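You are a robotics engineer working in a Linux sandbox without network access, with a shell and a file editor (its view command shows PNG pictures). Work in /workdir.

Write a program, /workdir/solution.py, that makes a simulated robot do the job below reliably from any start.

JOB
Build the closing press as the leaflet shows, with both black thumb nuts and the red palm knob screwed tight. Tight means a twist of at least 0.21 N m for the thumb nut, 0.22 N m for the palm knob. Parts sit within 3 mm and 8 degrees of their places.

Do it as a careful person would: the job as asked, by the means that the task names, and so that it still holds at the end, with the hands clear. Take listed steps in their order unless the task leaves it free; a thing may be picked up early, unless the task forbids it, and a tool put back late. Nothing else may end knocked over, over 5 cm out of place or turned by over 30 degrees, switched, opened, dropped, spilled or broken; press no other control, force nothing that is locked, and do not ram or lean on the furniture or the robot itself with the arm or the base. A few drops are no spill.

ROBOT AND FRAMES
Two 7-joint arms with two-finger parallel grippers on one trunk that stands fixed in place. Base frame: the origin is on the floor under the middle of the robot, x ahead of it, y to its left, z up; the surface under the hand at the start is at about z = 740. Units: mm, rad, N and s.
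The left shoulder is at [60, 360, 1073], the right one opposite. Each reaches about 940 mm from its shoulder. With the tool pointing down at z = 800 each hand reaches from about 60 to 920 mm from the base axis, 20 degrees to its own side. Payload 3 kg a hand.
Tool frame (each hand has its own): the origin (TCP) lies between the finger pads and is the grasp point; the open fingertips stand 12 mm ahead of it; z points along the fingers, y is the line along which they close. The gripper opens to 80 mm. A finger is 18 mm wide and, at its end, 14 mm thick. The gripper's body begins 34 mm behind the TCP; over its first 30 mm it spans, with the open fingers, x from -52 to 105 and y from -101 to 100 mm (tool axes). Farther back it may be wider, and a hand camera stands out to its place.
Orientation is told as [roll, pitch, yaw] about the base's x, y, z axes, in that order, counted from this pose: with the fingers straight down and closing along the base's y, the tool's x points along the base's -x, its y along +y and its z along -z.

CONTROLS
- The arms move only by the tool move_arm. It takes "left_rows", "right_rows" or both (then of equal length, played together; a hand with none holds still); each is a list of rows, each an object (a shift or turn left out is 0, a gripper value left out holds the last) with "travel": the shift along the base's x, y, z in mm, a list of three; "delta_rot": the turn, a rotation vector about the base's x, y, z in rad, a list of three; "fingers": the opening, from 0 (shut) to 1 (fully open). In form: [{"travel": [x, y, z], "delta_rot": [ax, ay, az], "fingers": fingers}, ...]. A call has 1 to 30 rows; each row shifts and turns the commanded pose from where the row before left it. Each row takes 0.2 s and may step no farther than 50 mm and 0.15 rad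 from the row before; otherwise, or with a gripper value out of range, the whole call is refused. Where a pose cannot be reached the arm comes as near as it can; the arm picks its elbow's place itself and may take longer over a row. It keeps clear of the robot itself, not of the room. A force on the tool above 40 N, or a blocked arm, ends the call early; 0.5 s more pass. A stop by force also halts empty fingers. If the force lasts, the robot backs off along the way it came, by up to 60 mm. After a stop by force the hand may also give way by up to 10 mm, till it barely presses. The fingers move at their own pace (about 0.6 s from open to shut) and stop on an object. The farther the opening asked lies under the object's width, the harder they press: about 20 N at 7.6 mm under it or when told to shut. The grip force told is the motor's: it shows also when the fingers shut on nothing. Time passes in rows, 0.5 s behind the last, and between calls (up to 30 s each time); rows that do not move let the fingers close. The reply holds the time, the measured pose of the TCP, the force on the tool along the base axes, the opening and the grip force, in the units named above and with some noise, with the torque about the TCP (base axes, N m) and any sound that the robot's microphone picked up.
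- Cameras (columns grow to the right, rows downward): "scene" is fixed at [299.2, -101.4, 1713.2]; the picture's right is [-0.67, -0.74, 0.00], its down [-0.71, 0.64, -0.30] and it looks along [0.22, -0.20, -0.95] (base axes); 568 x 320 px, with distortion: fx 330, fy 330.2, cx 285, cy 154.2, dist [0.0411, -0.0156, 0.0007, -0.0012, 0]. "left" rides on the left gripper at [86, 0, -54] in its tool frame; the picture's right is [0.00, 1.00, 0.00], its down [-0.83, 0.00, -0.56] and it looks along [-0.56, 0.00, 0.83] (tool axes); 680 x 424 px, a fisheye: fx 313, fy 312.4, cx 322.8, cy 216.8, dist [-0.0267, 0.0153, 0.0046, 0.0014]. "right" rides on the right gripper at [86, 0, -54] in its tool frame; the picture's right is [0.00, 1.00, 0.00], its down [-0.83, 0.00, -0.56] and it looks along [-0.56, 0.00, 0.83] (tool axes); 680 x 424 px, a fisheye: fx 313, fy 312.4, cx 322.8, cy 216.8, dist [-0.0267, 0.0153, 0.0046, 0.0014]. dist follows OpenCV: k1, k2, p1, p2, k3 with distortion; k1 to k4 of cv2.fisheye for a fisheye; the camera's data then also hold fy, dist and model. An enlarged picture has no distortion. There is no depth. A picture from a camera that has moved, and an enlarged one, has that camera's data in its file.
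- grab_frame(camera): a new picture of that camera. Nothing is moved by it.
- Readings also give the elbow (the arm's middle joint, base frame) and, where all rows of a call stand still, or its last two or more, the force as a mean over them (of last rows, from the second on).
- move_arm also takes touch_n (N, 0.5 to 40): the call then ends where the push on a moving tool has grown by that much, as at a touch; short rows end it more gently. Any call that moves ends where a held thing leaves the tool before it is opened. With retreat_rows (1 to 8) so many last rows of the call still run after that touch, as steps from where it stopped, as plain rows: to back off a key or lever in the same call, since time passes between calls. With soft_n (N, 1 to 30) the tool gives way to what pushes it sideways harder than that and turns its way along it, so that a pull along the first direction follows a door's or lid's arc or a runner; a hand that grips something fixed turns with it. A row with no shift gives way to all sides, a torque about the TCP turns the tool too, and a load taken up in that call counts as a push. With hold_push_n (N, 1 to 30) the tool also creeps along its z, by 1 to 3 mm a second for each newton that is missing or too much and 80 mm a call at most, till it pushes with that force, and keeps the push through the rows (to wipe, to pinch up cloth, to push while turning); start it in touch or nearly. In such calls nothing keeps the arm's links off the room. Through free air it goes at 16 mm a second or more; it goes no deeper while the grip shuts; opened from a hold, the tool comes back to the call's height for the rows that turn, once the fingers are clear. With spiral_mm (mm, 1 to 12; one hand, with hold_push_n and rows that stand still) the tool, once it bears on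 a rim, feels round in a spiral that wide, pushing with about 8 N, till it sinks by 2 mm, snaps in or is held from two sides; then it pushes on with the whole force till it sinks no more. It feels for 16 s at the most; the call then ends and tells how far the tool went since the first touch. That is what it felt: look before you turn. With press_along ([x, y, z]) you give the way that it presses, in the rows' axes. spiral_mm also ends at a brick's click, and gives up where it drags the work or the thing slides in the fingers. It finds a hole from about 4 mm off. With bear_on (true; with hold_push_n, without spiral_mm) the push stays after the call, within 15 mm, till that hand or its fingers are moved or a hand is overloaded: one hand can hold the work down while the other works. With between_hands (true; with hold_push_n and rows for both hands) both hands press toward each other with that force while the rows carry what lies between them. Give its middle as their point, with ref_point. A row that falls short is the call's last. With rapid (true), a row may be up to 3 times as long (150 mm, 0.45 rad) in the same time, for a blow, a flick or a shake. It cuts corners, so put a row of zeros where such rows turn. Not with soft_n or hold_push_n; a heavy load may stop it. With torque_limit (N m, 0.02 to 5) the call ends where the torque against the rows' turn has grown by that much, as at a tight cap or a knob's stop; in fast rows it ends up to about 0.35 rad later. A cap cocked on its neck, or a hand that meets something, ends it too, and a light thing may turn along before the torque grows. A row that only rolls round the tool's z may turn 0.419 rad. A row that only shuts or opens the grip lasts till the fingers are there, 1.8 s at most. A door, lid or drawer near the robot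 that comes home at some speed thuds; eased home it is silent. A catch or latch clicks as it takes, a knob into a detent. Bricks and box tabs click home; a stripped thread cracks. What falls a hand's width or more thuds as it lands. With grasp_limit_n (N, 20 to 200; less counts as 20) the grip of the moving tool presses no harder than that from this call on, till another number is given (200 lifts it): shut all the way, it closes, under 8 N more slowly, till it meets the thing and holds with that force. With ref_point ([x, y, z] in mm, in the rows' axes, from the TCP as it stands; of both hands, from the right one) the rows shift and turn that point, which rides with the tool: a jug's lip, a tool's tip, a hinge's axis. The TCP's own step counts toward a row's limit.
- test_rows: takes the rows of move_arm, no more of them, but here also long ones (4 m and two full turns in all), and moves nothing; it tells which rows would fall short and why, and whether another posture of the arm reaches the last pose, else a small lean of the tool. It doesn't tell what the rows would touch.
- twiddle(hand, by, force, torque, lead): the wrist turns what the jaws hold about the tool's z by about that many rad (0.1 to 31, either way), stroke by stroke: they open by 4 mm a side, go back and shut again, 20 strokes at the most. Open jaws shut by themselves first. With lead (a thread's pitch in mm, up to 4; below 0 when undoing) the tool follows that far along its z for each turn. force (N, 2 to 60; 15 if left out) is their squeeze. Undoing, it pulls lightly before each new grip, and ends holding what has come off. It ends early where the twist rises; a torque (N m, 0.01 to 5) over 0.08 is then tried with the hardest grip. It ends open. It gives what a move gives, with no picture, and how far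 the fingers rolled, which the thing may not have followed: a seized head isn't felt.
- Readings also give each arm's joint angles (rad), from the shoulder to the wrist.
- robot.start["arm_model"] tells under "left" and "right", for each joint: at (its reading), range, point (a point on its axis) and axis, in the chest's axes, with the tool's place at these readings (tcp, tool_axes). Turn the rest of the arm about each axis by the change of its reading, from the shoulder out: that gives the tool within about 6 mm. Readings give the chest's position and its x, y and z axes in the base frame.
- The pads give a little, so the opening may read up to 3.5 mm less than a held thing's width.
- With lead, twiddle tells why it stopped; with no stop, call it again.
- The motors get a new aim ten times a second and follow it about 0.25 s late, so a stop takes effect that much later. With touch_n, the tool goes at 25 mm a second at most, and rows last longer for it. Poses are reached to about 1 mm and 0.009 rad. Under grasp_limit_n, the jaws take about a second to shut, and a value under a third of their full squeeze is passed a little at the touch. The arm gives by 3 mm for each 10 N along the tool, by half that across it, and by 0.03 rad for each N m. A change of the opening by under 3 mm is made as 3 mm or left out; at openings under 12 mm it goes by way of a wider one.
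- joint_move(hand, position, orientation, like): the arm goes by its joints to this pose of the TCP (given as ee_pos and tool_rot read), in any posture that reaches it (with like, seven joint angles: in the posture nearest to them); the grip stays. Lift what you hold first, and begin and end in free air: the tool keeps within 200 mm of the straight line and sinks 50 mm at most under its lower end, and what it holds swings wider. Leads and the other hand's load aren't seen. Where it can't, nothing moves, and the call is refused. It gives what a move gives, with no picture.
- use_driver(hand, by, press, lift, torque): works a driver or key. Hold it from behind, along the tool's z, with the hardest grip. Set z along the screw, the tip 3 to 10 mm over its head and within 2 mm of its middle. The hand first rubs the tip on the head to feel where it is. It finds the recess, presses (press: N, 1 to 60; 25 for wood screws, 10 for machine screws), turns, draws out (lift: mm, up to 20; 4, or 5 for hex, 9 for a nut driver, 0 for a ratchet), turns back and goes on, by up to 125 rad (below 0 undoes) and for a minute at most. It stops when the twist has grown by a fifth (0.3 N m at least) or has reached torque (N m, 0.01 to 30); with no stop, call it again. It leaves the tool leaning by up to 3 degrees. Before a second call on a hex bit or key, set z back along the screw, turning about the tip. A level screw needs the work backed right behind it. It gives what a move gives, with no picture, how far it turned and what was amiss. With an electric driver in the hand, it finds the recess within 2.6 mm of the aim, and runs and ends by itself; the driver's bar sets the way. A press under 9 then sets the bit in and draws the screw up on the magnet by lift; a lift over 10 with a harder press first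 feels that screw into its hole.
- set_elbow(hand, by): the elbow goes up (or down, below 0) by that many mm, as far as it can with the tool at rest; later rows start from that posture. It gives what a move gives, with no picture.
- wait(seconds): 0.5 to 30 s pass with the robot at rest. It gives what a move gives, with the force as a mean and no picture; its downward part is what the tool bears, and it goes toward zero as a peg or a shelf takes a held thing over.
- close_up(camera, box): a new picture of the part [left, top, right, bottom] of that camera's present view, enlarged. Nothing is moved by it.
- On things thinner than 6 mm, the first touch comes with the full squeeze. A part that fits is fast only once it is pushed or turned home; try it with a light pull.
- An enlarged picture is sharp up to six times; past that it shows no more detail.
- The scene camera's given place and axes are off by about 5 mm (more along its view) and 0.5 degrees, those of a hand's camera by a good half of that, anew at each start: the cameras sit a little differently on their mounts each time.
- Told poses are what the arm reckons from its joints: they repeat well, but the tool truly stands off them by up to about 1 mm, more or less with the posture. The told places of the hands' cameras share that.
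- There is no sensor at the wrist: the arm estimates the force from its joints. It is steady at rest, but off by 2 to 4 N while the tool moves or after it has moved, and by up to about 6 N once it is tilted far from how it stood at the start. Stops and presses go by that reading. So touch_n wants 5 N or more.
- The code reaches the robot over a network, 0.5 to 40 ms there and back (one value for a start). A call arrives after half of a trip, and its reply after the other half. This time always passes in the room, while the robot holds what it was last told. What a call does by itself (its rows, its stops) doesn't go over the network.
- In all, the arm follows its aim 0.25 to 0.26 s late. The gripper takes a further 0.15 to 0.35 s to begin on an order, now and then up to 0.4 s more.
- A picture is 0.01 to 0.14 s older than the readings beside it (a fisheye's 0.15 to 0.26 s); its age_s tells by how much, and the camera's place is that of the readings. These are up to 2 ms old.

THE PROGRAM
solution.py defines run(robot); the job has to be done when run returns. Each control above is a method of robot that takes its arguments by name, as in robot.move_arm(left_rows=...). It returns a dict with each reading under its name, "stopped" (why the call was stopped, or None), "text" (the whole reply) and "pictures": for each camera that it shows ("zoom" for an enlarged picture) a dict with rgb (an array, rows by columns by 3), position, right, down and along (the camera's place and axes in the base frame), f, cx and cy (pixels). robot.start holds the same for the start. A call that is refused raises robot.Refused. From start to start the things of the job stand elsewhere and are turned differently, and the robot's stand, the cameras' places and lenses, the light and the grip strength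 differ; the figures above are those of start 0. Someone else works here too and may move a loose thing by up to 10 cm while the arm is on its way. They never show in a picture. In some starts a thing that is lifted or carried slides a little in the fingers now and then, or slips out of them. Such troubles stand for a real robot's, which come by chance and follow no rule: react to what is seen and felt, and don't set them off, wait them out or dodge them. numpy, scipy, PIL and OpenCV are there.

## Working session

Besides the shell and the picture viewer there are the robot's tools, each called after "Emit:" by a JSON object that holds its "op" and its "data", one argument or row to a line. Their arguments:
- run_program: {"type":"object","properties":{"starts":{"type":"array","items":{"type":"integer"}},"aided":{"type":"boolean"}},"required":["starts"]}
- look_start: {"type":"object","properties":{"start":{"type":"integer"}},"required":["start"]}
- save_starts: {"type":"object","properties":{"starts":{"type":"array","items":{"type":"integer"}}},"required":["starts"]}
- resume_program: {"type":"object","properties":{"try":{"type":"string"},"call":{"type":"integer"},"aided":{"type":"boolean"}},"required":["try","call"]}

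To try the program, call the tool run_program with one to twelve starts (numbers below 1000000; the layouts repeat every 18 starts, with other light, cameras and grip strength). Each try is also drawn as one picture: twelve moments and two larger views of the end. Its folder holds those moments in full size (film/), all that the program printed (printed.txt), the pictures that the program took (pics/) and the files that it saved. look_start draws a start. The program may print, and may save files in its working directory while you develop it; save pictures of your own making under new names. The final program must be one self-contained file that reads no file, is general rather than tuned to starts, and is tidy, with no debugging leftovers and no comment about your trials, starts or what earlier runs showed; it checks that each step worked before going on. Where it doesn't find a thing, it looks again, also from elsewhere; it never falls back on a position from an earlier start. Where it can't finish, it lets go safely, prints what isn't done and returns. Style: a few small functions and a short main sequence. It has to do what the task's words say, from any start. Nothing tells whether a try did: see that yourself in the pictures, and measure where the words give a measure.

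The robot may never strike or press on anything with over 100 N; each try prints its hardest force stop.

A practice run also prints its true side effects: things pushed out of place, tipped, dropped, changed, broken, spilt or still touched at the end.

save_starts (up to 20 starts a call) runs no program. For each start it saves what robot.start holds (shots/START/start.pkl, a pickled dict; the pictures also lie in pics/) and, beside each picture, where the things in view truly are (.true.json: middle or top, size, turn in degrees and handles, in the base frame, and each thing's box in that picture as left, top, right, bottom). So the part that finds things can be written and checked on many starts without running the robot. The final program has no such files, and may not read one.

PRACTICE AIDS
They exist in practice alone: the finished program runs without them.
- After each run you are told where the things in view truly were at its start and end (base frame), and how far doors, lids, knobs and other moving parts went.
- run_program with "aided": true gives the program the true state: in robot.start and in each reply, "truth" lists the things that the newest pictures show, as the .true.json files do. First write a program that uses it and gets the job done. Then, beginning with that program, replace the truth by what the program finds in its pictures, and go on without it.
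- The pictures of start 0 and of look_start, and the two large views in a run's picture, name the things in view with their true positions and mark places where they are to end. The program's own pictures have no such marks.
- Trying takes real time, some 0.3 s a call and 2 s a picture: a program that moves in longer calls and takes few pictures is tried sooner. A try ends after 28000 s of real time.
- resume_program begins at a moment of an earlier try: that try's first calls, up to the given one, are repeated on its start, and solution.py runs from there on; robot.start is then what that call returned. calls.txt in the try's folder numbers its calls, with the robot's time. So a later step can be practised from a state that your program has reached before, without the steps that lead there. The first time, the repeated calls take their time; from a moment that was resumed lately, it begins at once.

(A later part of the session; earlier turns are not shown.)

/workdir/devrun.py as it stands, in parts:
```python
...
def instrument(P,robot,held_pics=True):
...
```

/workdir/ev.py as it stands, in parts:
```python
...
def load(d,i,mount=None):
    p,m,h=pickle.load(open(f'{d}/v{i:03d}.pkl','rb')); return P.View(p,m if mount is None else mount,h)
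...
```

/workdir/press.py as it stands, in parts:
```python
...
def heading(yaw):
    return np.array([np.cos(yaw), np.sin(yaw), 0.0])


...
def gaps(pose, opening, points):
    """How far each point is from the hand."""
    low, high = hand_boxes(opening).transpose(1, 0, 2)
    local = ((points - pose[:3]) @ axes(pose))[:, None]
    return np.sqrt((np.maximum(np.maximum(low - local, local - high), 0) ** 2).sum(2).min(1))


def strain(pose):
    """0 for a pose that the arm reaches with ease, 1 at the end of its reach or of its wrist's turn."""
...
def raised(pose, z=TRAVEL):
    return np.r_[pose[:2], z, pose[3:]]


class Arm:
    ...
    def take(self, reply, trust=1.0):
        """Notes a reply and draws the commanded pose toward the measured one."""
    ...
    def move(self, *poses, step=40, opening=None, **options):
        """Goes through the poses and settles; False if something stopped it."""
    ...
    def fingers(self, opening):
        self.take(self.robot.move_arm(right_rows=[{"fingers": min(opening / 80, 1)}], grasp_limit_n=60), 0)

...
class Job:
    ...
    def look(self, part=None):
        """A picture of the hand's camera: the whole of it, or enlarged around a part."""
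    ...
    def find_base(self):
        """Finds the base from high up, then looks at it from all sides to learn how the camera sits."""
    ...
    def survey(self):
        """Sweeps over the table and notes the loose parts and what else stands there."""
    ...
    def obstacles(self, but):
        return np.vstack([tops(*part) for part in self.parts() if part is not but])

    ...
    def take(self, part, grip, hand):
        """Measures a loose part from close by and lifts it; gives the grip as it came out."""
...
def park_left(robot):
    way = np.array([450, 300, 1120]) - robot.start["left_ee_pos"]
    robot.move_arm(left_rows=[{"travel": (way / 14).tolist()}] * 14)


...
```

```bash
cd /workdir; sed -n 305,415p press.py; cat ev.py; cat resurvey.py; cat lg.py; cat fv2.py; cat data.py
```

```text
    wood = np.median(colour[colour[..., 0] > 0][::7], axis=0)
    found = []
    for _ in range(4 * count):
        at = np.unravel_index(best.argmax(), best.shape)
        pose = np.r_[corner + cell * np.array(at), TABLE, yaws[at]]
        rim = placed(kind.rims[0], pose)
        inside = np.round((rim[:, :2] - 1.8 * cell * rim[:, 3:] - corner) / cell).astype(int).clip(0, np.array(shape) - 1)
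        seen = np.median(colour[tuple(inside.T)], axis=0) - wood
        miss = (seen - kind.colour) / (np.array([0.4, 0.2, 0.2]) + 0.2 * np.abs(kind.colour))
        found.append((best[at] * np.exp(-0.25 * miss @ miss), pose))
        cv2.circle(best, (int(at[1]), int(at[0])), 12 // cell, -1, -1)
    return sorted(found, key=lambda item: -item[0])[:count]


def relief(views, corner, extent):
    """The top edges of whatever stands on the table: each line of sight keeps its best focused point."""
    shape, levels = [int(side / 2) for side in extent], TABLE + np.arange(0, 140, 4)
    points, strength = [], []
    for z in levels:
        sharp = cv2.blur(np.linalg.norm(focus(views, corner, shape, 2, z)[0], axis=2), (2, 2))
        cells = np.argwhere(sharp > 0.4)
        points.append(np.c_[corner + 2 * cells - 1, np.full(len(cells), z)])
        strength.append(sharp[sharp > 0.4])
    points, strength = np.vstack(points), np.concatenate(strength)
    wins = seen = 0
    for view in views:
        at = tuple(np.round(view.project(points)).astype(int)[:, ::-1].clip(0, np.array(view.image.shape[:2]) - 1).T)
        best = np.zeros(view.image.shape[:2], np.float32)
        np.maximum.at(best, at, strength)
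        visible = (view.image[..., 3][at] > 0) & (at[0] > 0)
        wins, seen = wins + visible * (strength > 0.85 * cv2.dilate(best, None)[at]), seen + visible
    points = points[(wins >= np.maximum(0.65 * seen, 4)) & (strength > 0.45) & (points[:, 2] > TABLE + 12)]
    return points[cKDTree(points).query_ball_point(points, 12, return_length=True) > 30]


def nearest_edges(view, rim, reach):
    """For each point of an outline: the picture's edge beside it, the way across in mm a pixel, and its weight."""
    at = view.project(rim[:, :3])
    along = view.project(rim[:, :3] + 0.1 * np.c_[-rim[:, 4], rim[:, 3], 0 * rim[:, 3]]) - at
    along /= np.linalg.norm(along, axis=1, keepdims=True)
    across = np.c_[along[:, 1], -along[:, 0]]
    scale = view.picture["f"] / np.linalg.norm(rim[:, :3] - view.position, axis=1).mean()
    blur = max(1.0, 0.1 * reach * scale)
    offsets = np.arange(-int(reach * scale + 3 * blur), int(reach * scale + 3 * blur) + 1)
    lines = at[:, None] + offsets[:, None] * across[:, None]
    profile = np.mean([cv2.remap(view.image, np.float32(lines + side * scale * along[:, None]), None, cv2.INTER_LINEAR)
                       for side in (-0.4, -0.2, 0, 0.2, 0.4)], axis=0)
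    step = 2.5 * blur * np.linalg.norm(ndimage.gaussian_filter1d(profile[..., :3], blur, axis=1, order=1), axis=2)
    peaks = (step[:, 1:-1] >= step[:, :-2]) & (step[:, 1:-1] > step[:, 2:])
    merit = peaks * (step / (step + 0.12) * np.exp(-0.5 * (offsets / (reach * scale)) ** 2))[:, 1:-1]
    pick = merit.argmax(1) + 1
    before, peak, after = (step[np.arange(len(rim)), pick + k] for k in (-1, 0, 1))
    offset = offsets[pick] + np.clip(0.5 * (before - after) / np.minimum(before - 2 * peak + after, -1e-9), -1, 1)
    weight = peak ** 2 / (peak ** 2 + 0.08 ** 2)
    return at + offset[:, None] * across, across / scale, np.where(profile[..., 3].min(1) > 0.99, weight, 0)


def fit(views, edges, guess, reach, lift=0.2, mount=None):
    """Fits an outline, and if asked the camera's mount, to the pictures' edges.

    Gives the pose (followed by the mount) and the share of the visible outline that lies on an edge,
    counted in the direction in which it is least."""
    start = values = np.r_[guess, [] if mount is None else mount]
    spread = np.array([30, 30, lift, 1, 3, 3, 3, 0.005, 0.005, 0.005])[:len(start)]
    pull = 0.15 * np.sqrt(len(edges))

    def misses(values):
        points = placed(edges, values)[:, :3]
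        for view in views if mount is not None else ():
            view.remount(values[4:])
        return np.concatenate([((view.project(points) - at) * across).sum(1) for view, (at, across, _) in zip(views, found)])

    for reach in np.geomspace(reach, 0.8, 5):
        found = [nearest_edges(view, placed(edges, values), reach) for view in views]
        weight = np.concatenate([item[2] for item in found])
        values = least_squares(lambda v: np.r_[weight * misses(v), pull * (v - start) / spread], values, x_scale=spread,
                               loss=lambda e: robust(e, len(start)), f_scale=0.2 * reach, max_nfev=15).x
    normals = np.tile(edges[:, 3:], (len(views), 1))
    good, visible = ((normals.T * share) @ normals for share in (weight * (np.abs(misses(values)) < 0.4), 0.9 * (weight > 0) + 0.1))
    return values, eigvalsh(good, visible)[0]


def measure(views, kind, guess, reach, lift=0.2):
    """A part's pose near a guess, or None if its outline does not show there in the single pictures."""
    pose = fit(views, kind.edges, guess, reach, lift)[0]
    return pose if np.mean([fit([view], kind.edges, pose, 1.2)[1] for view in views]) > 0.38 else None


def robust(squares, exempt):
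    """Cauchy loss with its derivatives, but plain squares for the last few terms."""
    loss = np.array([np.log1p(squares), 1 / (1 + squares), -1 / (1 + squares) ** 2])
    loss[:, -exempt:] = [squares[-exempt:], np.ones(exempt), np.zeros(exempt)]
    return loss


# ---------------------------------------------------------------- choosing a grasp

def covers(kind, pose, points, margin):
    """Which points lie over a part or within a margin of it."""
    local = (points[:, :2] - pose[:2]) @ np.array([heading(pose[3])[:2], heading(pose[3] + np.pi / 2)[:2]]).T
    return (np.abs(local) < np.array(kind.size) / 2 + margin).all(1)


def columns(points, pose):
    """Points that fill the space under the given tops, around a part."""
    points = points[np.linalg.norm(points[:, :2] - pose[:2], axis=1) < 210]
    points = (points[:, None] - np.outer(np.arange(0, 160, 12), [0, 0, 1])).reshape(-1, 3)
    return points[points[:, 2] > pose[2]]


def holding(pose, grip, yaw, tilt):
import sys,glob,importlib
from data import *
import press as P
KINDS={k.name:k for k,_,_ in P.STEPS}
def load(d,i,mount=None):
    p,m,h=pickle.load(open(f'{d}/v{i:03d}.pkl','rb')); return P.View(p,m if mount is None else mount,h)
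def report(s,base,loose):
    T=truth(s); B=[t for t in T if t['name']=='press base'][0]; out=[]; worst=0
    for name,p in loose:
        c=[np.hypot(*(p[:2]-t['centre'][:2])) for t in T if t['name']==name]
        if name=='palm knob': out.append('knob %s'%p[:2]); continue
        if min(c)>4: out.append('BAD %s %s'%(name,p[:2]))
        else: worst=max(worst,min(c))
    print(s,'base err',base[:2]-B['centre'][:2],'z %.2f yaw %.2f'%(base[2],(np.degrees(base[3])-B['yaw']+90)%180-90),'n',len(loose),'worst %.1f'%worst,out)
if __name__=='__main__':
    ims=[]
    for d in sorted(glob.glob('runs/012_*')):
        s=int(d.split('start')[1]); base,mount,loose,cl=pickle.load(open(d+'/survey.pkl','rb'))
        report(s,base,loose); print('    mount',mount*[1,1,1,1e3,1e3,1e3],len(cl))
        C=[load(d,i,mount) for i in range(3,9)]
        per=np.array([P.fit([v],P.BASE.edges,base,1.5)[0]-base for v in C]); print('    per view',(per*[1,1,1,57.3]).T[[0,1,3]].round(1).tolist())
        im=np.zeros((300,410,3),np.uint8); o=base[:2]-[300,390]
        col=cv2.applyColorMap(np.clip((cl[:,2]-740)*255/140,0,255).astype(np.uint8),cv2.COLORMAP_TURBO)[:,0]
        for q,c in zip(cl,col): cv2.circle(im,tuple(((q[:2]-o)/2).astype(int)[::-1].tolist()),1,c.tolist(),-1)
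        for name,p in loose+[('base',base)]:
            for q in P.tops(KINDS.get(name,P.BASE),p): cv2.circle(im,tuple(((q[:2]-o)/2).astype(int)[::-1].tolist()),0,(255,255,255),-1)
        ims.append(im)
    ims.append(0*ims[0])
    cv2.imwrite('pics/t.png',np.vstack([np.hstack(ims[3*i:3*i+3]) for i in range(3)]))
# reruns the survey stage offline on saved views
from ev import *
class A:
    def rise(s): pass
for d in sys.argv[1:]:
    s=int(d.split('start')[1]); base,mount,loose,cl=pickle.load(open(d+'/survey.pkl','rb'))
    j=P.Job.__new__(P.Job); j.arm=A(); j.done=[]; j.base=base; j.surveys=0; j.bench=None
    j.views_from=lambda poses:[load(d,i,mount) for i in range(9,25)]
    j.survey(); loose=[(k.name,p) for k,p in j.loose]; report(s,base,loose); print(len(j.clutter))
    pickle.dump((base,mount,loose,j.clutter),open(d+'/survey.pkl','wb'))
import sys,re
# compact log: lg.py dir first_step last_step
L=open(sys.argv[1]+'/log.txt').read().split('\n'); a,b=int(sys.argv[2]),int(sys.argv[3]); n=-1
for l in L:
    if l.startswith('STEP'): n+=1
    if a<=n<=b:
        if re.match(r'   #\d+ t\d+ move_\d+ ->',l) and 'stopped' not in l and len(sys.argv)<5: continue
        l=re.sub(r"""["']right joints allow a turn about the tool's z of["']: \[[^]]*\],? ?""",'',l).replace('{}','')
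        l=re.sub(r' rot\[[^]]*\]| el\[[^]]*\]|; the commanded pose is now the measured one| \(right hand\)','',l); l=re.sub(r' +',' ',l)
        if l.startswith((' held',' >plan',' >take',' >measure',' <measure',' >seated')): continue
        print(l[:int(sys.argv[5]) if len(sys.argv)>5 else 260])
from ev import *
def draw(V,edges,pose,size=420):
    ims=[]
    for v in V:
        im=gam(v.picture['rgb'])[...,::-1].copy(); rim=P.placed(edges,pose)
        at,ac,w=P.nearest_edges(v,rim,0.8); m=((v.project(rim[:,:3])-at)*ac).sum(1)
        for q,mm,ww in zip(v.project(rim[:,:3]),m,w):
            if ww>0: cv2.circle(im,tuple((q*16).astype(int).tolist()),20,(0,255,0) if abs(mm)<.4 and ww>.5 else (0,255,255) if abs(mm)<.4 else (0,0,255),-1,shift=4)
        ims.append(cv2.resize(im,(size,size),interpolation=cv2.INTER_AREA))
    return ims
if __name__=='__main__':
  ims=[]
  for a in sys.argv[1:]:
    if not a.isdigit(): d=a; continue
    vs,name,edges,guess,reach,a,k,o=pickle.load(open(f'{d}/f{int(a):03d}.pkl','rb'))
    ims+=draw([load(d,i) for i in vs[:2]],edges,o[0])
  while len(ims)%3: ims.append(0*ims[0])
  cv2.imwrite('pics/t.png',np.vstack([np.hstack(ims[i:i+3]) for i in range(0,len(ims),3)]))
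import pickle,json,glob,numpy as np,cv2
np.set_printoptions(precision=2,suppress=True,linewidth=170)
S11=[2,7,9,12,13,16,21,22,23,32,33,26]
def truth(s):
    T={}
    for c in ('scene','left','right'):
        for t in json.load(open(f'/workdir/shots/{s%18}/pics/000_{c}.true.json'))['things']: T[(t['name'],tuple(t['centre']))]=t
    return [t for k,t in sorted(T.items())]
def pk(s,n,run='011'): return pickle.load(open(f'/workdir/runs/{run}_start{s}/{n}.pkl','rb'))
def gam(im,g=0.7): return (255*(np.clip(im,0,255)/255.)**g).astype(np.uint8)
```

View /workdir/start0/pics/000_scene.png

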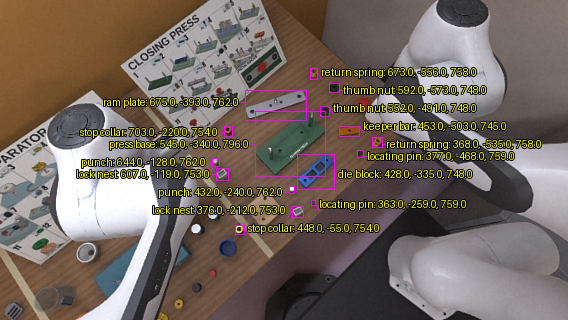

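```bash
cd /workdir; for d in runs/013_* runs/014_*; do echo $d $(grep -c 'left the tool' $d/log.txt) $(grep -c TROUBLE $d/log.txt); done; grep -h -B4 -A1 'left the tool' runs/01[34]_*/log.txt | grep -v held | sed -e "s/{'right joints.*//" -e 's/ el\[[^]]*\]//' | cut -c1-200; cat slides.py
```

```text
runs/013_start55 0 3
runs/013_start57 0 5
runs/013_start59 0 3
runs/013_start61 0 4
runs/014_start54 1 5
runs/014_start56 0 4
runs/014_start58 0 0
runs/014_start60 0 0
runs/014_start62 2 5
runs/014_start64 0 2
runs/014_start65 0 0
runs/014_start66 0 0
runs/014_start67 2 5
runs/014_start68 0 0
   #292 t391 move_3 -> [ 671.8 -555.8  793.9] rot[ 0.   -0.    0.85] F[ 2. -0.  0.] T[ 0.02 -0.2  -0.12] op31.2 gf0  {"right joints allow a turn about the tool's z of": [3.84, -3.142]}
   #293 t393 move_7{'touch_n': 10} -> [ 672.5 -557.1  771.6] rot[ 0.   -0.    0.85] F[-0.  1.  1.] T[-0.15 -0.23 -0.06] op31.2 gf0  {"right joints allow a turn about the tool's z of": [3.84, -3.142]}
   #294 t394 move_1{'grasp_limit_n': 60} -> [ 672.5 -557.1  771.6] rot[ 0.   -0.    0.85] F[0. 1. 1.] T[-0.11 -0.21 -0.07] op21.0 gf24  {"right joints allow a turn about the tool's z of": [3.84, -3.14
--
   #306 t421 move_3 -> [ 745.5 -611.1  793.7] rot[0. 0. 1.] F[-0. -0. -0.] T[-0.01  0.01  0.17] op30.2 gf0  {"right joints allow a turn about the tool's z of": [3.84, -1.745]}
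   #307 t423 move_7{'touch_n': 10} -> [ 746.2 -610.9  770.4] rot[0. 0. 1.] F[-1. -1. -0.] T[-0.09  0.    0.16] op30.2 gf0  {"right joints allow a turn about the tool's z of": [3.84, -1.745]}
   #308 t424 move_1{'grasp_limit_n': 60} -> [ 746.3 -610.9  770.7] rot[0. 0. 1.] F[-1. -0.  0.] T[-0.12 -0.01  0.03] op20.9 gf27  {"right joints allow a turn about the tool's z of": [3.84, -1.745]}
--
   #524 t1012 move_3 -> [469.3 -93.7 807.6] rot[-0.  -0.   0.4] F[-2. -1.  0.] T[ 0.04 -0.12  0.18] op23.0 gf0  {"right joints allow a turn about the tool's z of": [2.618, -3.491]}
   #525 t1014 move_7{'touch_n': 10} -> [469.6 -93.5 787.3] rot[-0.  -0.   0.4] F[-2. -2.  0.] T[ 0.16 -0.14  0.18] op23.0 gf0  {"right joints allow a turn about the tool's z of": [2.618, -3.491]}
   #526 t1015 move_1{'grasp_limit_n': 60} -> [469.6 -93.5 787.3] rot[0.   0.01 0.4 ] F[-1. -2. -1.] T[0.14 0.   0.16] op13.0 gf27  {"right joints allow a turn about the tool's z of": [2.618, -3.491]}
--
   #282 t364 move_3 -> [ 780.  -372.8  804.4] rot[ 0.   -0.    0.76] F[ 0.  1. -0.] T[ 0.01  0.07 -0.02] op16.6 gf0  {"right joints allow a turn about the tool's z of": [3.142, -3.316]}
   #283 t366 move_9{'touch_n': 10} -> [ 779.2 -372.1  774. ] rot[ 0.   -0.    0.76] F[ 2.  0. -0.] T[0.08 0.13 0.1 ] op16.6 gf0  {"right joints allow a turn about the tool's z of": [3.142, -3.316]}
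   #284 t367 move_1{'grasp_limit_n': 60} -> [ 779.2 -372.1  774. ] rot[ 0.   -0.    0.76] F[ 2.  1. -1.] T[-0.04  0.1   0.12] op7.2 gf37  {"right joints allow a turn about the tool's z of": [3.142, -3
--
 FAILED build_in the thumb nut did not go in
TROUBLE the thumb nut did not go in
 >set_down t746 #453 ([ 816.89 -630.81  757.89   -0.65   -0.3 ] 37.6)
   #454 t748 move_5 -> [ 683.1 -337.5  933.9] rot[ 0.01 -0.3   1.  ] F[-1. -1. -1.] T[0.18 0.   0.1 ] op26.4 gf37  {"right joints allow a turn about the tool's z of": [3.84, -1.92]}
   #456 t755 move_30{'touch_n': 7} -> [ 736.4 -451.2  892.4] rot[-0.   -0.3   0.36] F[-0.  2.  0.] T[-0.28  0.    0.08] op0.0 gf25  {"right joints allow a turn about the tool's z of": [3.316, -2.443]}
from ev import *
from itertools import product
def held(f):
    pic,mount,name,grip,pose,tool,op,t=pickle.load(open(f,'rb')); K=KINDS[name]; g=P.Grip(*grip)
    corners=np.array(list(product((0,.5,1),repeat=3)))
    hid=[(low-.5+corners*(high-low+1))@tool.T+pose[:3] for low,high in P.hand_boxes(op)[:6]]
    v=P.View(pic,mount,hid)
    off=P.holding(np.zeros(4),g,pose[3],pose[4])[:3]
    return v,K,np.r_[pose[:3]-off,pose[3]-g.turn],op
if __name__=='__main__':
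 for d in sys.argv[1:]:
  H=sorted(glob.glob(d+'/h*.pkl')); out=[]
  for i,f in enumerate(H):
    v,K,g,op=held(f)
    p,q=P.fit([v],K.edges,g,4,lift=10)
    out.append((K.name,p[2]-g[2],q))
  print(d)
  s=''; last=None
  for i,(n,z,q) in enumerate(out):
    if i%3==0: s+=' | %d %s'%(i,n.split()[-1])
    s+=' %.1f(%d)'%(z,10*q)
  print(s)
```

```bash
cd /workdir; grep -H 'left the tool' runs/01[34]_*/log.txt | sed -e "s/{'right joints.*//" -e 's/{"right joints.*//' -e 's/ el\[[^]]*\]//' | cut -c1-260; grep -H TROUBLE runs/014*/log.txt | cut -c1-120; grep -h -A12 '#294 t394' runs/014_start54/log.txt | sed -e 's/{"right joints.*//' -e 's/ el\[[^]]*\]//' | cut -c1-200
```

```text
runs/014_start54/log.txt:   #296 t395 move_9 -> [ 671.8 -556.8  901.9] rot[ 0.   -0.    0.85] F[-0.  1.  1.] T[-0.11 -0.21  0.03] op0.0 gf18 stopped in row 6 (right hand): the held thing left the tool; the commanded pose is now the measured one 
runs/014_start62/log.txt:   #310 t426 move_9 -> [ 745.5 -611.1  934.7] rot[0. 0. 1.] F[-1. -1. -0.] T[ 0.08 -0.04  0.  ] op0.0 gf20 stopped in row 9 (right hand): the held thing left the tool; the commanded pose is now the measured one 
runs/014_start62/log.txt:   #528 t1017 move_8 -> [469.3 -93.5 918.8] rot[0.  0.  0.4] F[-1. -1. -0.] T[-0.14 -0.07 -0.05] op0.0 gf21 stopped in row 6 (right hand): the held thing left the tool; the commanded pose is now the measured one 
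runs/014_start67/log.txt:   #286 t369 move_9 -> [ 779.9 -373.1  873.6] rot[ 0.   -0.    0.76] F[ 0.  0. -2.] T[0.14 0.07 0.07] op0.0 gf28 stopped in row 5 (right hand): the held thing left the tool; the commanded pose is now the measured one 
runs/014_start67/log.txt:   #455 t749 move_22 -> [ 709.4 -394.   934.5] rot[ 0.01 -0.3   0.68] F[-1.  2. -2.] T[-0.08  0.07  0.12] op0.0 gf26 stopped in row 3 (right hand): the held thing left the tool; the commanded pose is now the measured one 
runs/014_start54/log.txt:TROUBLE the stop collar is not in the fingers
runs/014_start54/log.txt:TROUBLE the return spring is not in the fingers
runs/014_start54/log.txt:TROUBLE no return spring was found
runs/014_start54/log.txt:TROUBLE no return spring was found
runs/014_start54/log.txt:TROUBLE no return spring was found
runs/014_start56/log.txt:TROUBLE the ram plate is no longer where it was
runs/014_start56/log.txt:TROUBLE no palm knob was found
runs/014_start56/log.txt:TROUBLE the ram plate is no longer where it was
runs/014_start56/log.txt:TROUBLE no palm knob was found
runs/014_start62/log.txt:TROUBLE the lock nest did not go in
runs/014_start62/log.txt:TROUBLE the return spring is not in the fingers
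runs/014_start62/log.txt:TROUBLE the punch is not in the fingers
runs/014_start62/log.txt:TROUBLE the punch is no longer where it was
runs/014_start62/log.txt:TROUBLE the punch is no longer where it was
runs/014_start64/log.txt:TROUBLE the die block is not in the fingers
runs/014_start64/log.txt:TROUBLE no locating pin was found
runs/014_start67/log.txt:TROUBLE the ram plate is not in the fingers
runs/014_start67/log.txt:TROUBLE the ram plate is not in the fingers
runs/014_start67/log.txt:TROUBLE the thumb nut did not go in
runs/014_start67/log.txt:TROUBLE no thumb nut was found
runs/014_start67/log.txt:TROUBLE no thumb nut was found
   #294 t394 move_1{'grasp_limit_n': 60} -> [ 672.5 -557.1  771.6] rot[ 0.   -0.    0.85] F[0. 1. 1.] T[-0.11 -0.21 -0.07] op21.0 gf24  
  held h024 return spring 21.0
   #296 t395 move_9 -> [ 671.8 -556.8  901.9] rot[ 0.   -0.    0.85] F[-0.  1.  1.] T[-0.11 -0.21  0.03] op0.0 gf18 stopped in row 6 (right hand): the held thing left the tool; the commanded pose is n
  held h025 return spring 0.0
 FAILED take the return spring is not in the fingers
 FAILED build_in the return spring is not in the fingers
TROUBLE the return spring is not in the fingers
 >survey t395 #297 ()
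   #298 t397 move_4 -> [ 671.8 -556.8  935. ] rot[ 0.   -0.    0.85] F[0. 1. 1.] T[-0.07 -0.08 -0.08] op0.0 gf18  
   #299 t399 move_10 -> [ 509.7 -669.3  984.5] rot[-0.   0.3  1.8] F[2. 0. 0.] T[0.12 0.05 0.01] op0.0 gf17  
   #301 t401 move_7 -> [ 671.6 -619.8  984.6] rot[0.  0.3 1.8] F[ 1. -0.  2.] T[-0.22 -0.15  0.13] op0.0 gf17  
   #303 t404 move_8 -> [ 437.2 -570.1  984.9] rot[0.  0.3 1.8] F[2. 1. 0.] T[-0.24 -0.03 -0.07] op0.0 gf17  
   #305 t405 move_4 -> [ 382.5 -520.4  984.8] rot[0.  0.3 1.8] F[ 2. -0.  1.] T[0.04 0.   0.1 ] op0.0 gf17  
```

```bash
cd /workdir; python slides.py runs/014_start54 runs/014_start56 runs/014_start58 runs/014_start60 runs/014_start62 runs/014_start64 runs/014_start67 runs/013_start57 2>&1 | cut -c1-900
```

```text
runs/014_start54
 | 0 block -0.7(5) -0.2(6) 0.7(5) | 3 pin -0.7(5) -3.5(5) -2.4(4) | 6 pin -0.4(6) -1.5(3) 0.1(5) | 9 nest -5.8(6) -5.9(3) -0.9(4) | 12 nest -1.0(4) -2.5(4) -1.0(5) | 15 nest -1.8(3) -5.9(4) 1.1(4) | 18 collar -0.9(8) -0.9(8) 0.0(0) | 21 collar -0.7(6) 1.8(4) -0.9(8) | 24 spring 0.9(4) 0.0(0) -0.4(5) | 27 spring 0.3(4) -0.6(4)
runs/014_start56
 | 0 block 0.4(8) 0.3(8) 0.6(9) | 3 block 0.2(8) 0.5(7) -0.2(5) | 6 block 0.1(7) -3.0(5) -0.7(6) | 9 pin -0.8(5) 0.6(5) -3.7(5) | 12 pin -0.1(5) 0.3(5) -1.2(5) | 15 nest 0.1(3) 1.3(4) -4.6(5) | 18 nest -6.0(6) -0.5(8) -0.6(9) | 21 collar -0.5(8) 1.4(5) -0.7(9) | 24 collar -0.5(9) -0.7(6) -0.7(6) | 27 spring -0.8(6) -0.5(7) -0.3(7) | 30 spring 0.1(8) 1.4(4) 0.6(5) | 33 plate 0.8(4) 1.1(6) -0.5(8) | 36 nut -0.5(8) 1.1(7) -0.8(8) | 39 nut -0.8(8) 1.5(4) -1.5(5) | 42 punch 0.8(4) -2.7(5) 1.6(4) | 45 punch -1.4(4) -2.6(5) -0.9(4) | 48 bar 0.5(6) -0.4(7) 0.6(7) | 51 knob 0.8(7) 0.6(7)
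runs/014_start58
 | 0 block 0.5(5) 0.2(6) -0.1(7) | 3 pin 1.3(5) -0.7(5) -0.9(6) | 6 pin 0.7(5) -3.9(6) 1.1(5) | 9 nest -0.7(4) -1.3(4) 1.1(6) | 12 nest -4.5(3) -0.9(3) -6.6(3) | 15 nest -0.3(4) -3.5(5) -0.8(8) | 18 collar -0.6(8) -0.6(8) 1.8(5) | 21 collar -0.3(9) -0.6(8) 4.7(5) | 24 spring 5.9(5) 4.0(4) 4.8(6) | 27 spring -0.5(3) 3.2(5) -0.3(4) | 30 plate -0.2(3) 0.5(3) 1.6(6) | 33 nut -0.6(8) -0.6(8) 1.5(6) | 36 nut -0.5(8) -0.5(8) 1.8(5) | 39 punch 2.0(3) 0.8(3) 0.8(4) | 42 punch 0.6(5) -0.4(5) -0.1(7) | 45 bar -0.7(7) -0.4(7) 2.2(4) | 48 knob 2.5(3) 2.3(3)
runs/014_start60
 | 0 block 0.1(7) 0.1(7) -0.0(7) | 3 pin -0.9(5) -1.1(6) -0.2(5) | 6 pin -0.8(5) -1.7(5) -0.3(5) | 9 nest 0.2(3) -5.4(6) 0.6(2) | 12 nest -3.0(2) 0.7(2) -5.7(5) | 15 collar -0.8(8) -0.9(8) -0.8(3) | 18 collar -0.6(8) -0.7(8) -0.7(8) | 21 spring -0.6(4) -0.8(5) -0.6(5) | 24 spring -0.9(5) 4.0(5) 4.0(5) | 27 plate 1.4(8) 1.2(5) 0.5(3) | 30 nut -0.8(8) -0.6(8) -0.7(8) | 33 nut 0.6(8) -0.1(7) 0.3(8) | 36 punch 1.4(4) -1.2(5) 1.3(4) | 39 punch 1.0(5) -0.4(4) 1.9(4) | 42 bar 0.7(6) -0.8(6) -0.6(7) | 45 knob 6.0(4) 1.7(3) 1.7(4)
runs/014_start62
 | 0 block 0.5(4) 1.0(6) -3.9(3) | 3 pin 1.5(4) -2.3(5) 1.0(4) | 6 pin 1.3(5) 0.9(5) -0.8(3) | 9 nest 1.6(7) -4.6(5) -5.0(7) | 12 nest -5.6(5) -5.0(6) 1.1(5) | 15 nest 0.9(0) 0.3(5) -4.7(6) | 18 nest 1.2(5) -0.9(5) -0.9(8) | 21 collar -0.6(8) -0.4(8) -0.7(8) | 24 collar -0.4(8) -0.5(8) -0.8(5) | 27 spring 0.0(0) -0.7(4) 3.6(5) | 30 spring -0.9(4) -0.5(5) -0.6(4) | 33 spring 5.2(5) 1.5(5) 1.3(6) | 36 plate 0.1(3) 1.5(7) -0.6(8) | 39 nut -0.5(8) 1.2(7) -0.7(7) | 42 nut -0.5(8) 1.3(4) -1.0(4) | 45 punch 1.8(4) 1.7(6) 0.0(0)
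runs/014_start64
 | 0 block 0.1(0) 0.5(6) 0.2(6) | 3 block 0.2(6) -2.3(6) -4.0(6) | 6 pin 0.4(4) -0.2(6) -1.0(3) | 9 pin -0.6(5) 1.7(5) 1.0(5) | 12 nest -0.6(4) 0.3(4) 0.3(3) | 15 nest -4.7(3) -2.0(4) 0.3(5) | 18 collar -0.8(8) -0.5(9) -0.5(9) | 21 collar 2.3(5) -0.8(9) -0.5(9) | 24 spring 2.2(5) 0.4(5) 0.5(5) | 27 spring 2.1(4) 0.7(5) -0.6(5) | 30 plate 0.7(8) 0.4(7) 0.0(4) | 33 nut 1.5(6) -0.4(8) -0.5(8) | 36 nut 0.8(6) -0.5(8) -0.6(8) | 39 punch -1.4(3) -2.9(5) 1.6(4) | 42 punch -0.6(5) -1.2(5) -0.6(5) | 45 bar 0.4(7) -0.6(7) -0.2(7) | 48 knob 2.9(3) 2.0(3) 3.2(3)
runs/014_start67
 | 0 block -0.3(6) -0.5(7) -0.7(7) | 3 pin 0.2(5) -4.7(6) -0.6(5) | 6 pin 0.5(5) -1.7(6) 1.1(5) | 9 nest 0.7(2) -2.1(5) -0.0(2) | 12 nest 0.2(2) 0.2(6) 0.5(3) | 15 collar 0.9(5) -0.5(8) -0.7(9) | 18 collar -0.4(8) -0.6(8) -0.7(9) | 21 spring -0.0(5) 0.7(4) 0.1(4) | 24 spring -0.8(5) -0.7(3) 0.5(6) | 27 plate 0.2(8) -1.4(1) 0.3(0) | 30 plate -0.5(7) -0.5(5) 0.4(6) | 33 nut 0.8(6) -0.6(8) -0.4(8) | 36 nut -0.5(8) -0.6(8) 0.4(2)
runs/013_start57
 | 0 block 0.6(6) 0.6(7) -0.1(7) | 3 pin -5.4(6) -3.9(5) -4.6(5) | 6 pin -0.5(4) -1.2(5) -0.3(5) | 9 nest 1.0(2) 0.7(4) -1.2(4) | 12 nest -5.8(4) -4.3(4) 0.7(6) | 15 nest 0.4(7) -8.8(4) -0.3(6) | 18 nest 0.2(4) 0.3(5) 1.2(6) | 21 collar -0.6(9) -0.4(9) -0.5(9) | 24 collar -1.0(9) -0.5(9) -0.4(9) | 27 spring -0.6(4) 3.9(6) 4.1(5) | 30 spring 1.9(7) 2.3(7) 0.8(7) | 33 plate 0.8(8) 0.6(8) 0.5(6) | 36 nut 0.9(7) -0.5(7) -0.6(8) | 39 nut 1.7(7) -0.5(8) -0.6(8) | 42 punch -0.8(4) -1.1(5) -0.8(5) | 45 punch 2.1(3) -0.8(5) -0.7(6) | 48 bar 0.4(7) -0.6(7) -0.1(7) | 51 knob 5.5(3) 1.8(3) 2.1(5) | 54 knob 3.4(4) 1.2(4) 2.6(3) | 57 knob 1.2(4)
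```

```bash
cd /workdir; cp solution.py sol_probe.py; cat > solution.py <<'EOF'
# dev: drop parts on purpose, to collect pictures of fallen parts with their true poses
import sys; sys.path.insert(0,'/workdir'); sys.dont_write_bytecode=True
import press as P, devrun, pickle, numpy as np, traceback
def run(robot):
    r=devrun.instrument(P,robot,held_pics=False)
    try: main(r)
    except Exception: print('CRASH',traceback.format_exc())
def main(r):
    rng=np.random.default_rng(int(abs(r.start['pictures']['scene']['position'][0])*1000))
    P.park_left(r); job=P.Job(r); job.find_base(); job.survey(); arm=job.arm
    dropped=[]
    for kind in (P.PIN,P.PUNCH,P.SPRING,P.COLLAR,P.NEST,P.NUT,P.KNOB,P.BAR,P.BLOCK):
        parts=[p for p in job.loose if p[0] is kind]
        if not parts: continue
        part=parts[rng.integers(len(parts))]
        plan=job.plan([part],part[1])
        if not plan: continue
        rise0=arm.rise
        n=int(rng.integers(1,5))
        def rise():
            rows=[{"travel":[0,0,22]} for _ in range(7)]+[{},{}]; rows[n]["fingers"]=min((plan[1].width+9)/80,1)
            arm.take(r.move_arm(right_rows=rows))
        arm.rise=rise
        try: job.take(*plan[:3])
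        except P.Failed as e: print('x',e)
        arm.rise=rise0; job.load=[]; arm.rise()
        dropped.append((kind.name,part[1],n))
    T={}
    def note(o):
        for t in o.get('truth',[]) if isinstance(o.get('truth',[]),list) else o['truth'].get('things',[]): T[(t['name'],tuple(np.round(np.array(t['centre'])/6)))]=t
    g0=r.r.grab_frame
    class G:
        def __getattr__(s,n): return getattr(robot0,n)
        def grab_frame(s,**k):
            o=g0(**k)
            try: note(o)
            except Exception: print('TRUTH?',repr(o.get('truth'))[:600])
            return o
    robot0=r.r; r.r=G()
    arm.fingers(30)
    job.survey(); job.survey()
    pickle.dump((dropped,list(T.values())),open('dropped.pkl','wb'))
    close=[]
    for name,pose,n in dropped:
        c=[np.array(t['centre']) for t in T.values() if t['name']==name]
        at=min(c,key=lambda q:np.linalg.norm(q[:2]-pose[:2])) if c else pose[:3]
        b=np.arctan2(*(at-P.SHOULDER)[1::-1])
        for yaw in (b+0.3,b+1.5):
            hand=np.r_[at[:2]+70*P.heading(yaw)[:2],885,yaw,0.3]
            if P.strain(hand)>1 or P.gaps(hand,30,job.obstacles(None)).min()<8: continue
            arm.move(P.raised(hand),hand)
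            v=job.look(); z=job.look((P.KNOB,np.r_[at[:2],720,0])); close.append((name,at,v.n,z.n)); arm.rise()
    pickle.dump(close,open('close.pkl','wb')); print('END')
EOF
python -c "
import json;print(json.dumps(json.load(open('shots/0/pics/000_scene.true.json')))[:900])"
```

```text
{"time_s": 0.0, "things": [{"name": "press base", "centre": [545.0, -340.0, 796.0], "size": [210.0, 90.0, 112.0], "yaw": -90.0, "tilt": 0, "foot_top_z": [740.0, 852.0], "box": [255, 111, 325, 176]}, {"name": "die block", "centre": [428.0, -335.0, 748.0], "size": [116.0, 36.0, 16.0], "yaw": -89.0, "tilt": 0, "foot_top_z": [740.0, 756.0], "box": [297, 154, 334, 189]}, {"name": "ram plate", "centre": [675.0, -393.0, 762.0], "size": [196.0, 40.0, 44.0], "yaw": 68.0, "tilt": 0, "foot_top_z": [740.0, 784.0], "box": [245, 90, 306, 120]}, {"name": "keeper bar", "centre": [453.0, -503.0, 745.0], "size": [62.0, 24.0, 10.0], "yaw": 58.0, "tilt": 0, "foot_top_z": [740.0, 750.0], "box": [339, 126, 359, 136]}, {"name": "lock nest", "centre": [607.0, -119.0, 753.0], "size": [26.0, 19.0, 27.0], "yaw": -95.0, "tilt": 0, "foot_top_z": [740.0, 767.0], "box": [216, 168, 228, 180]}, {"name": "locating pin", 
```

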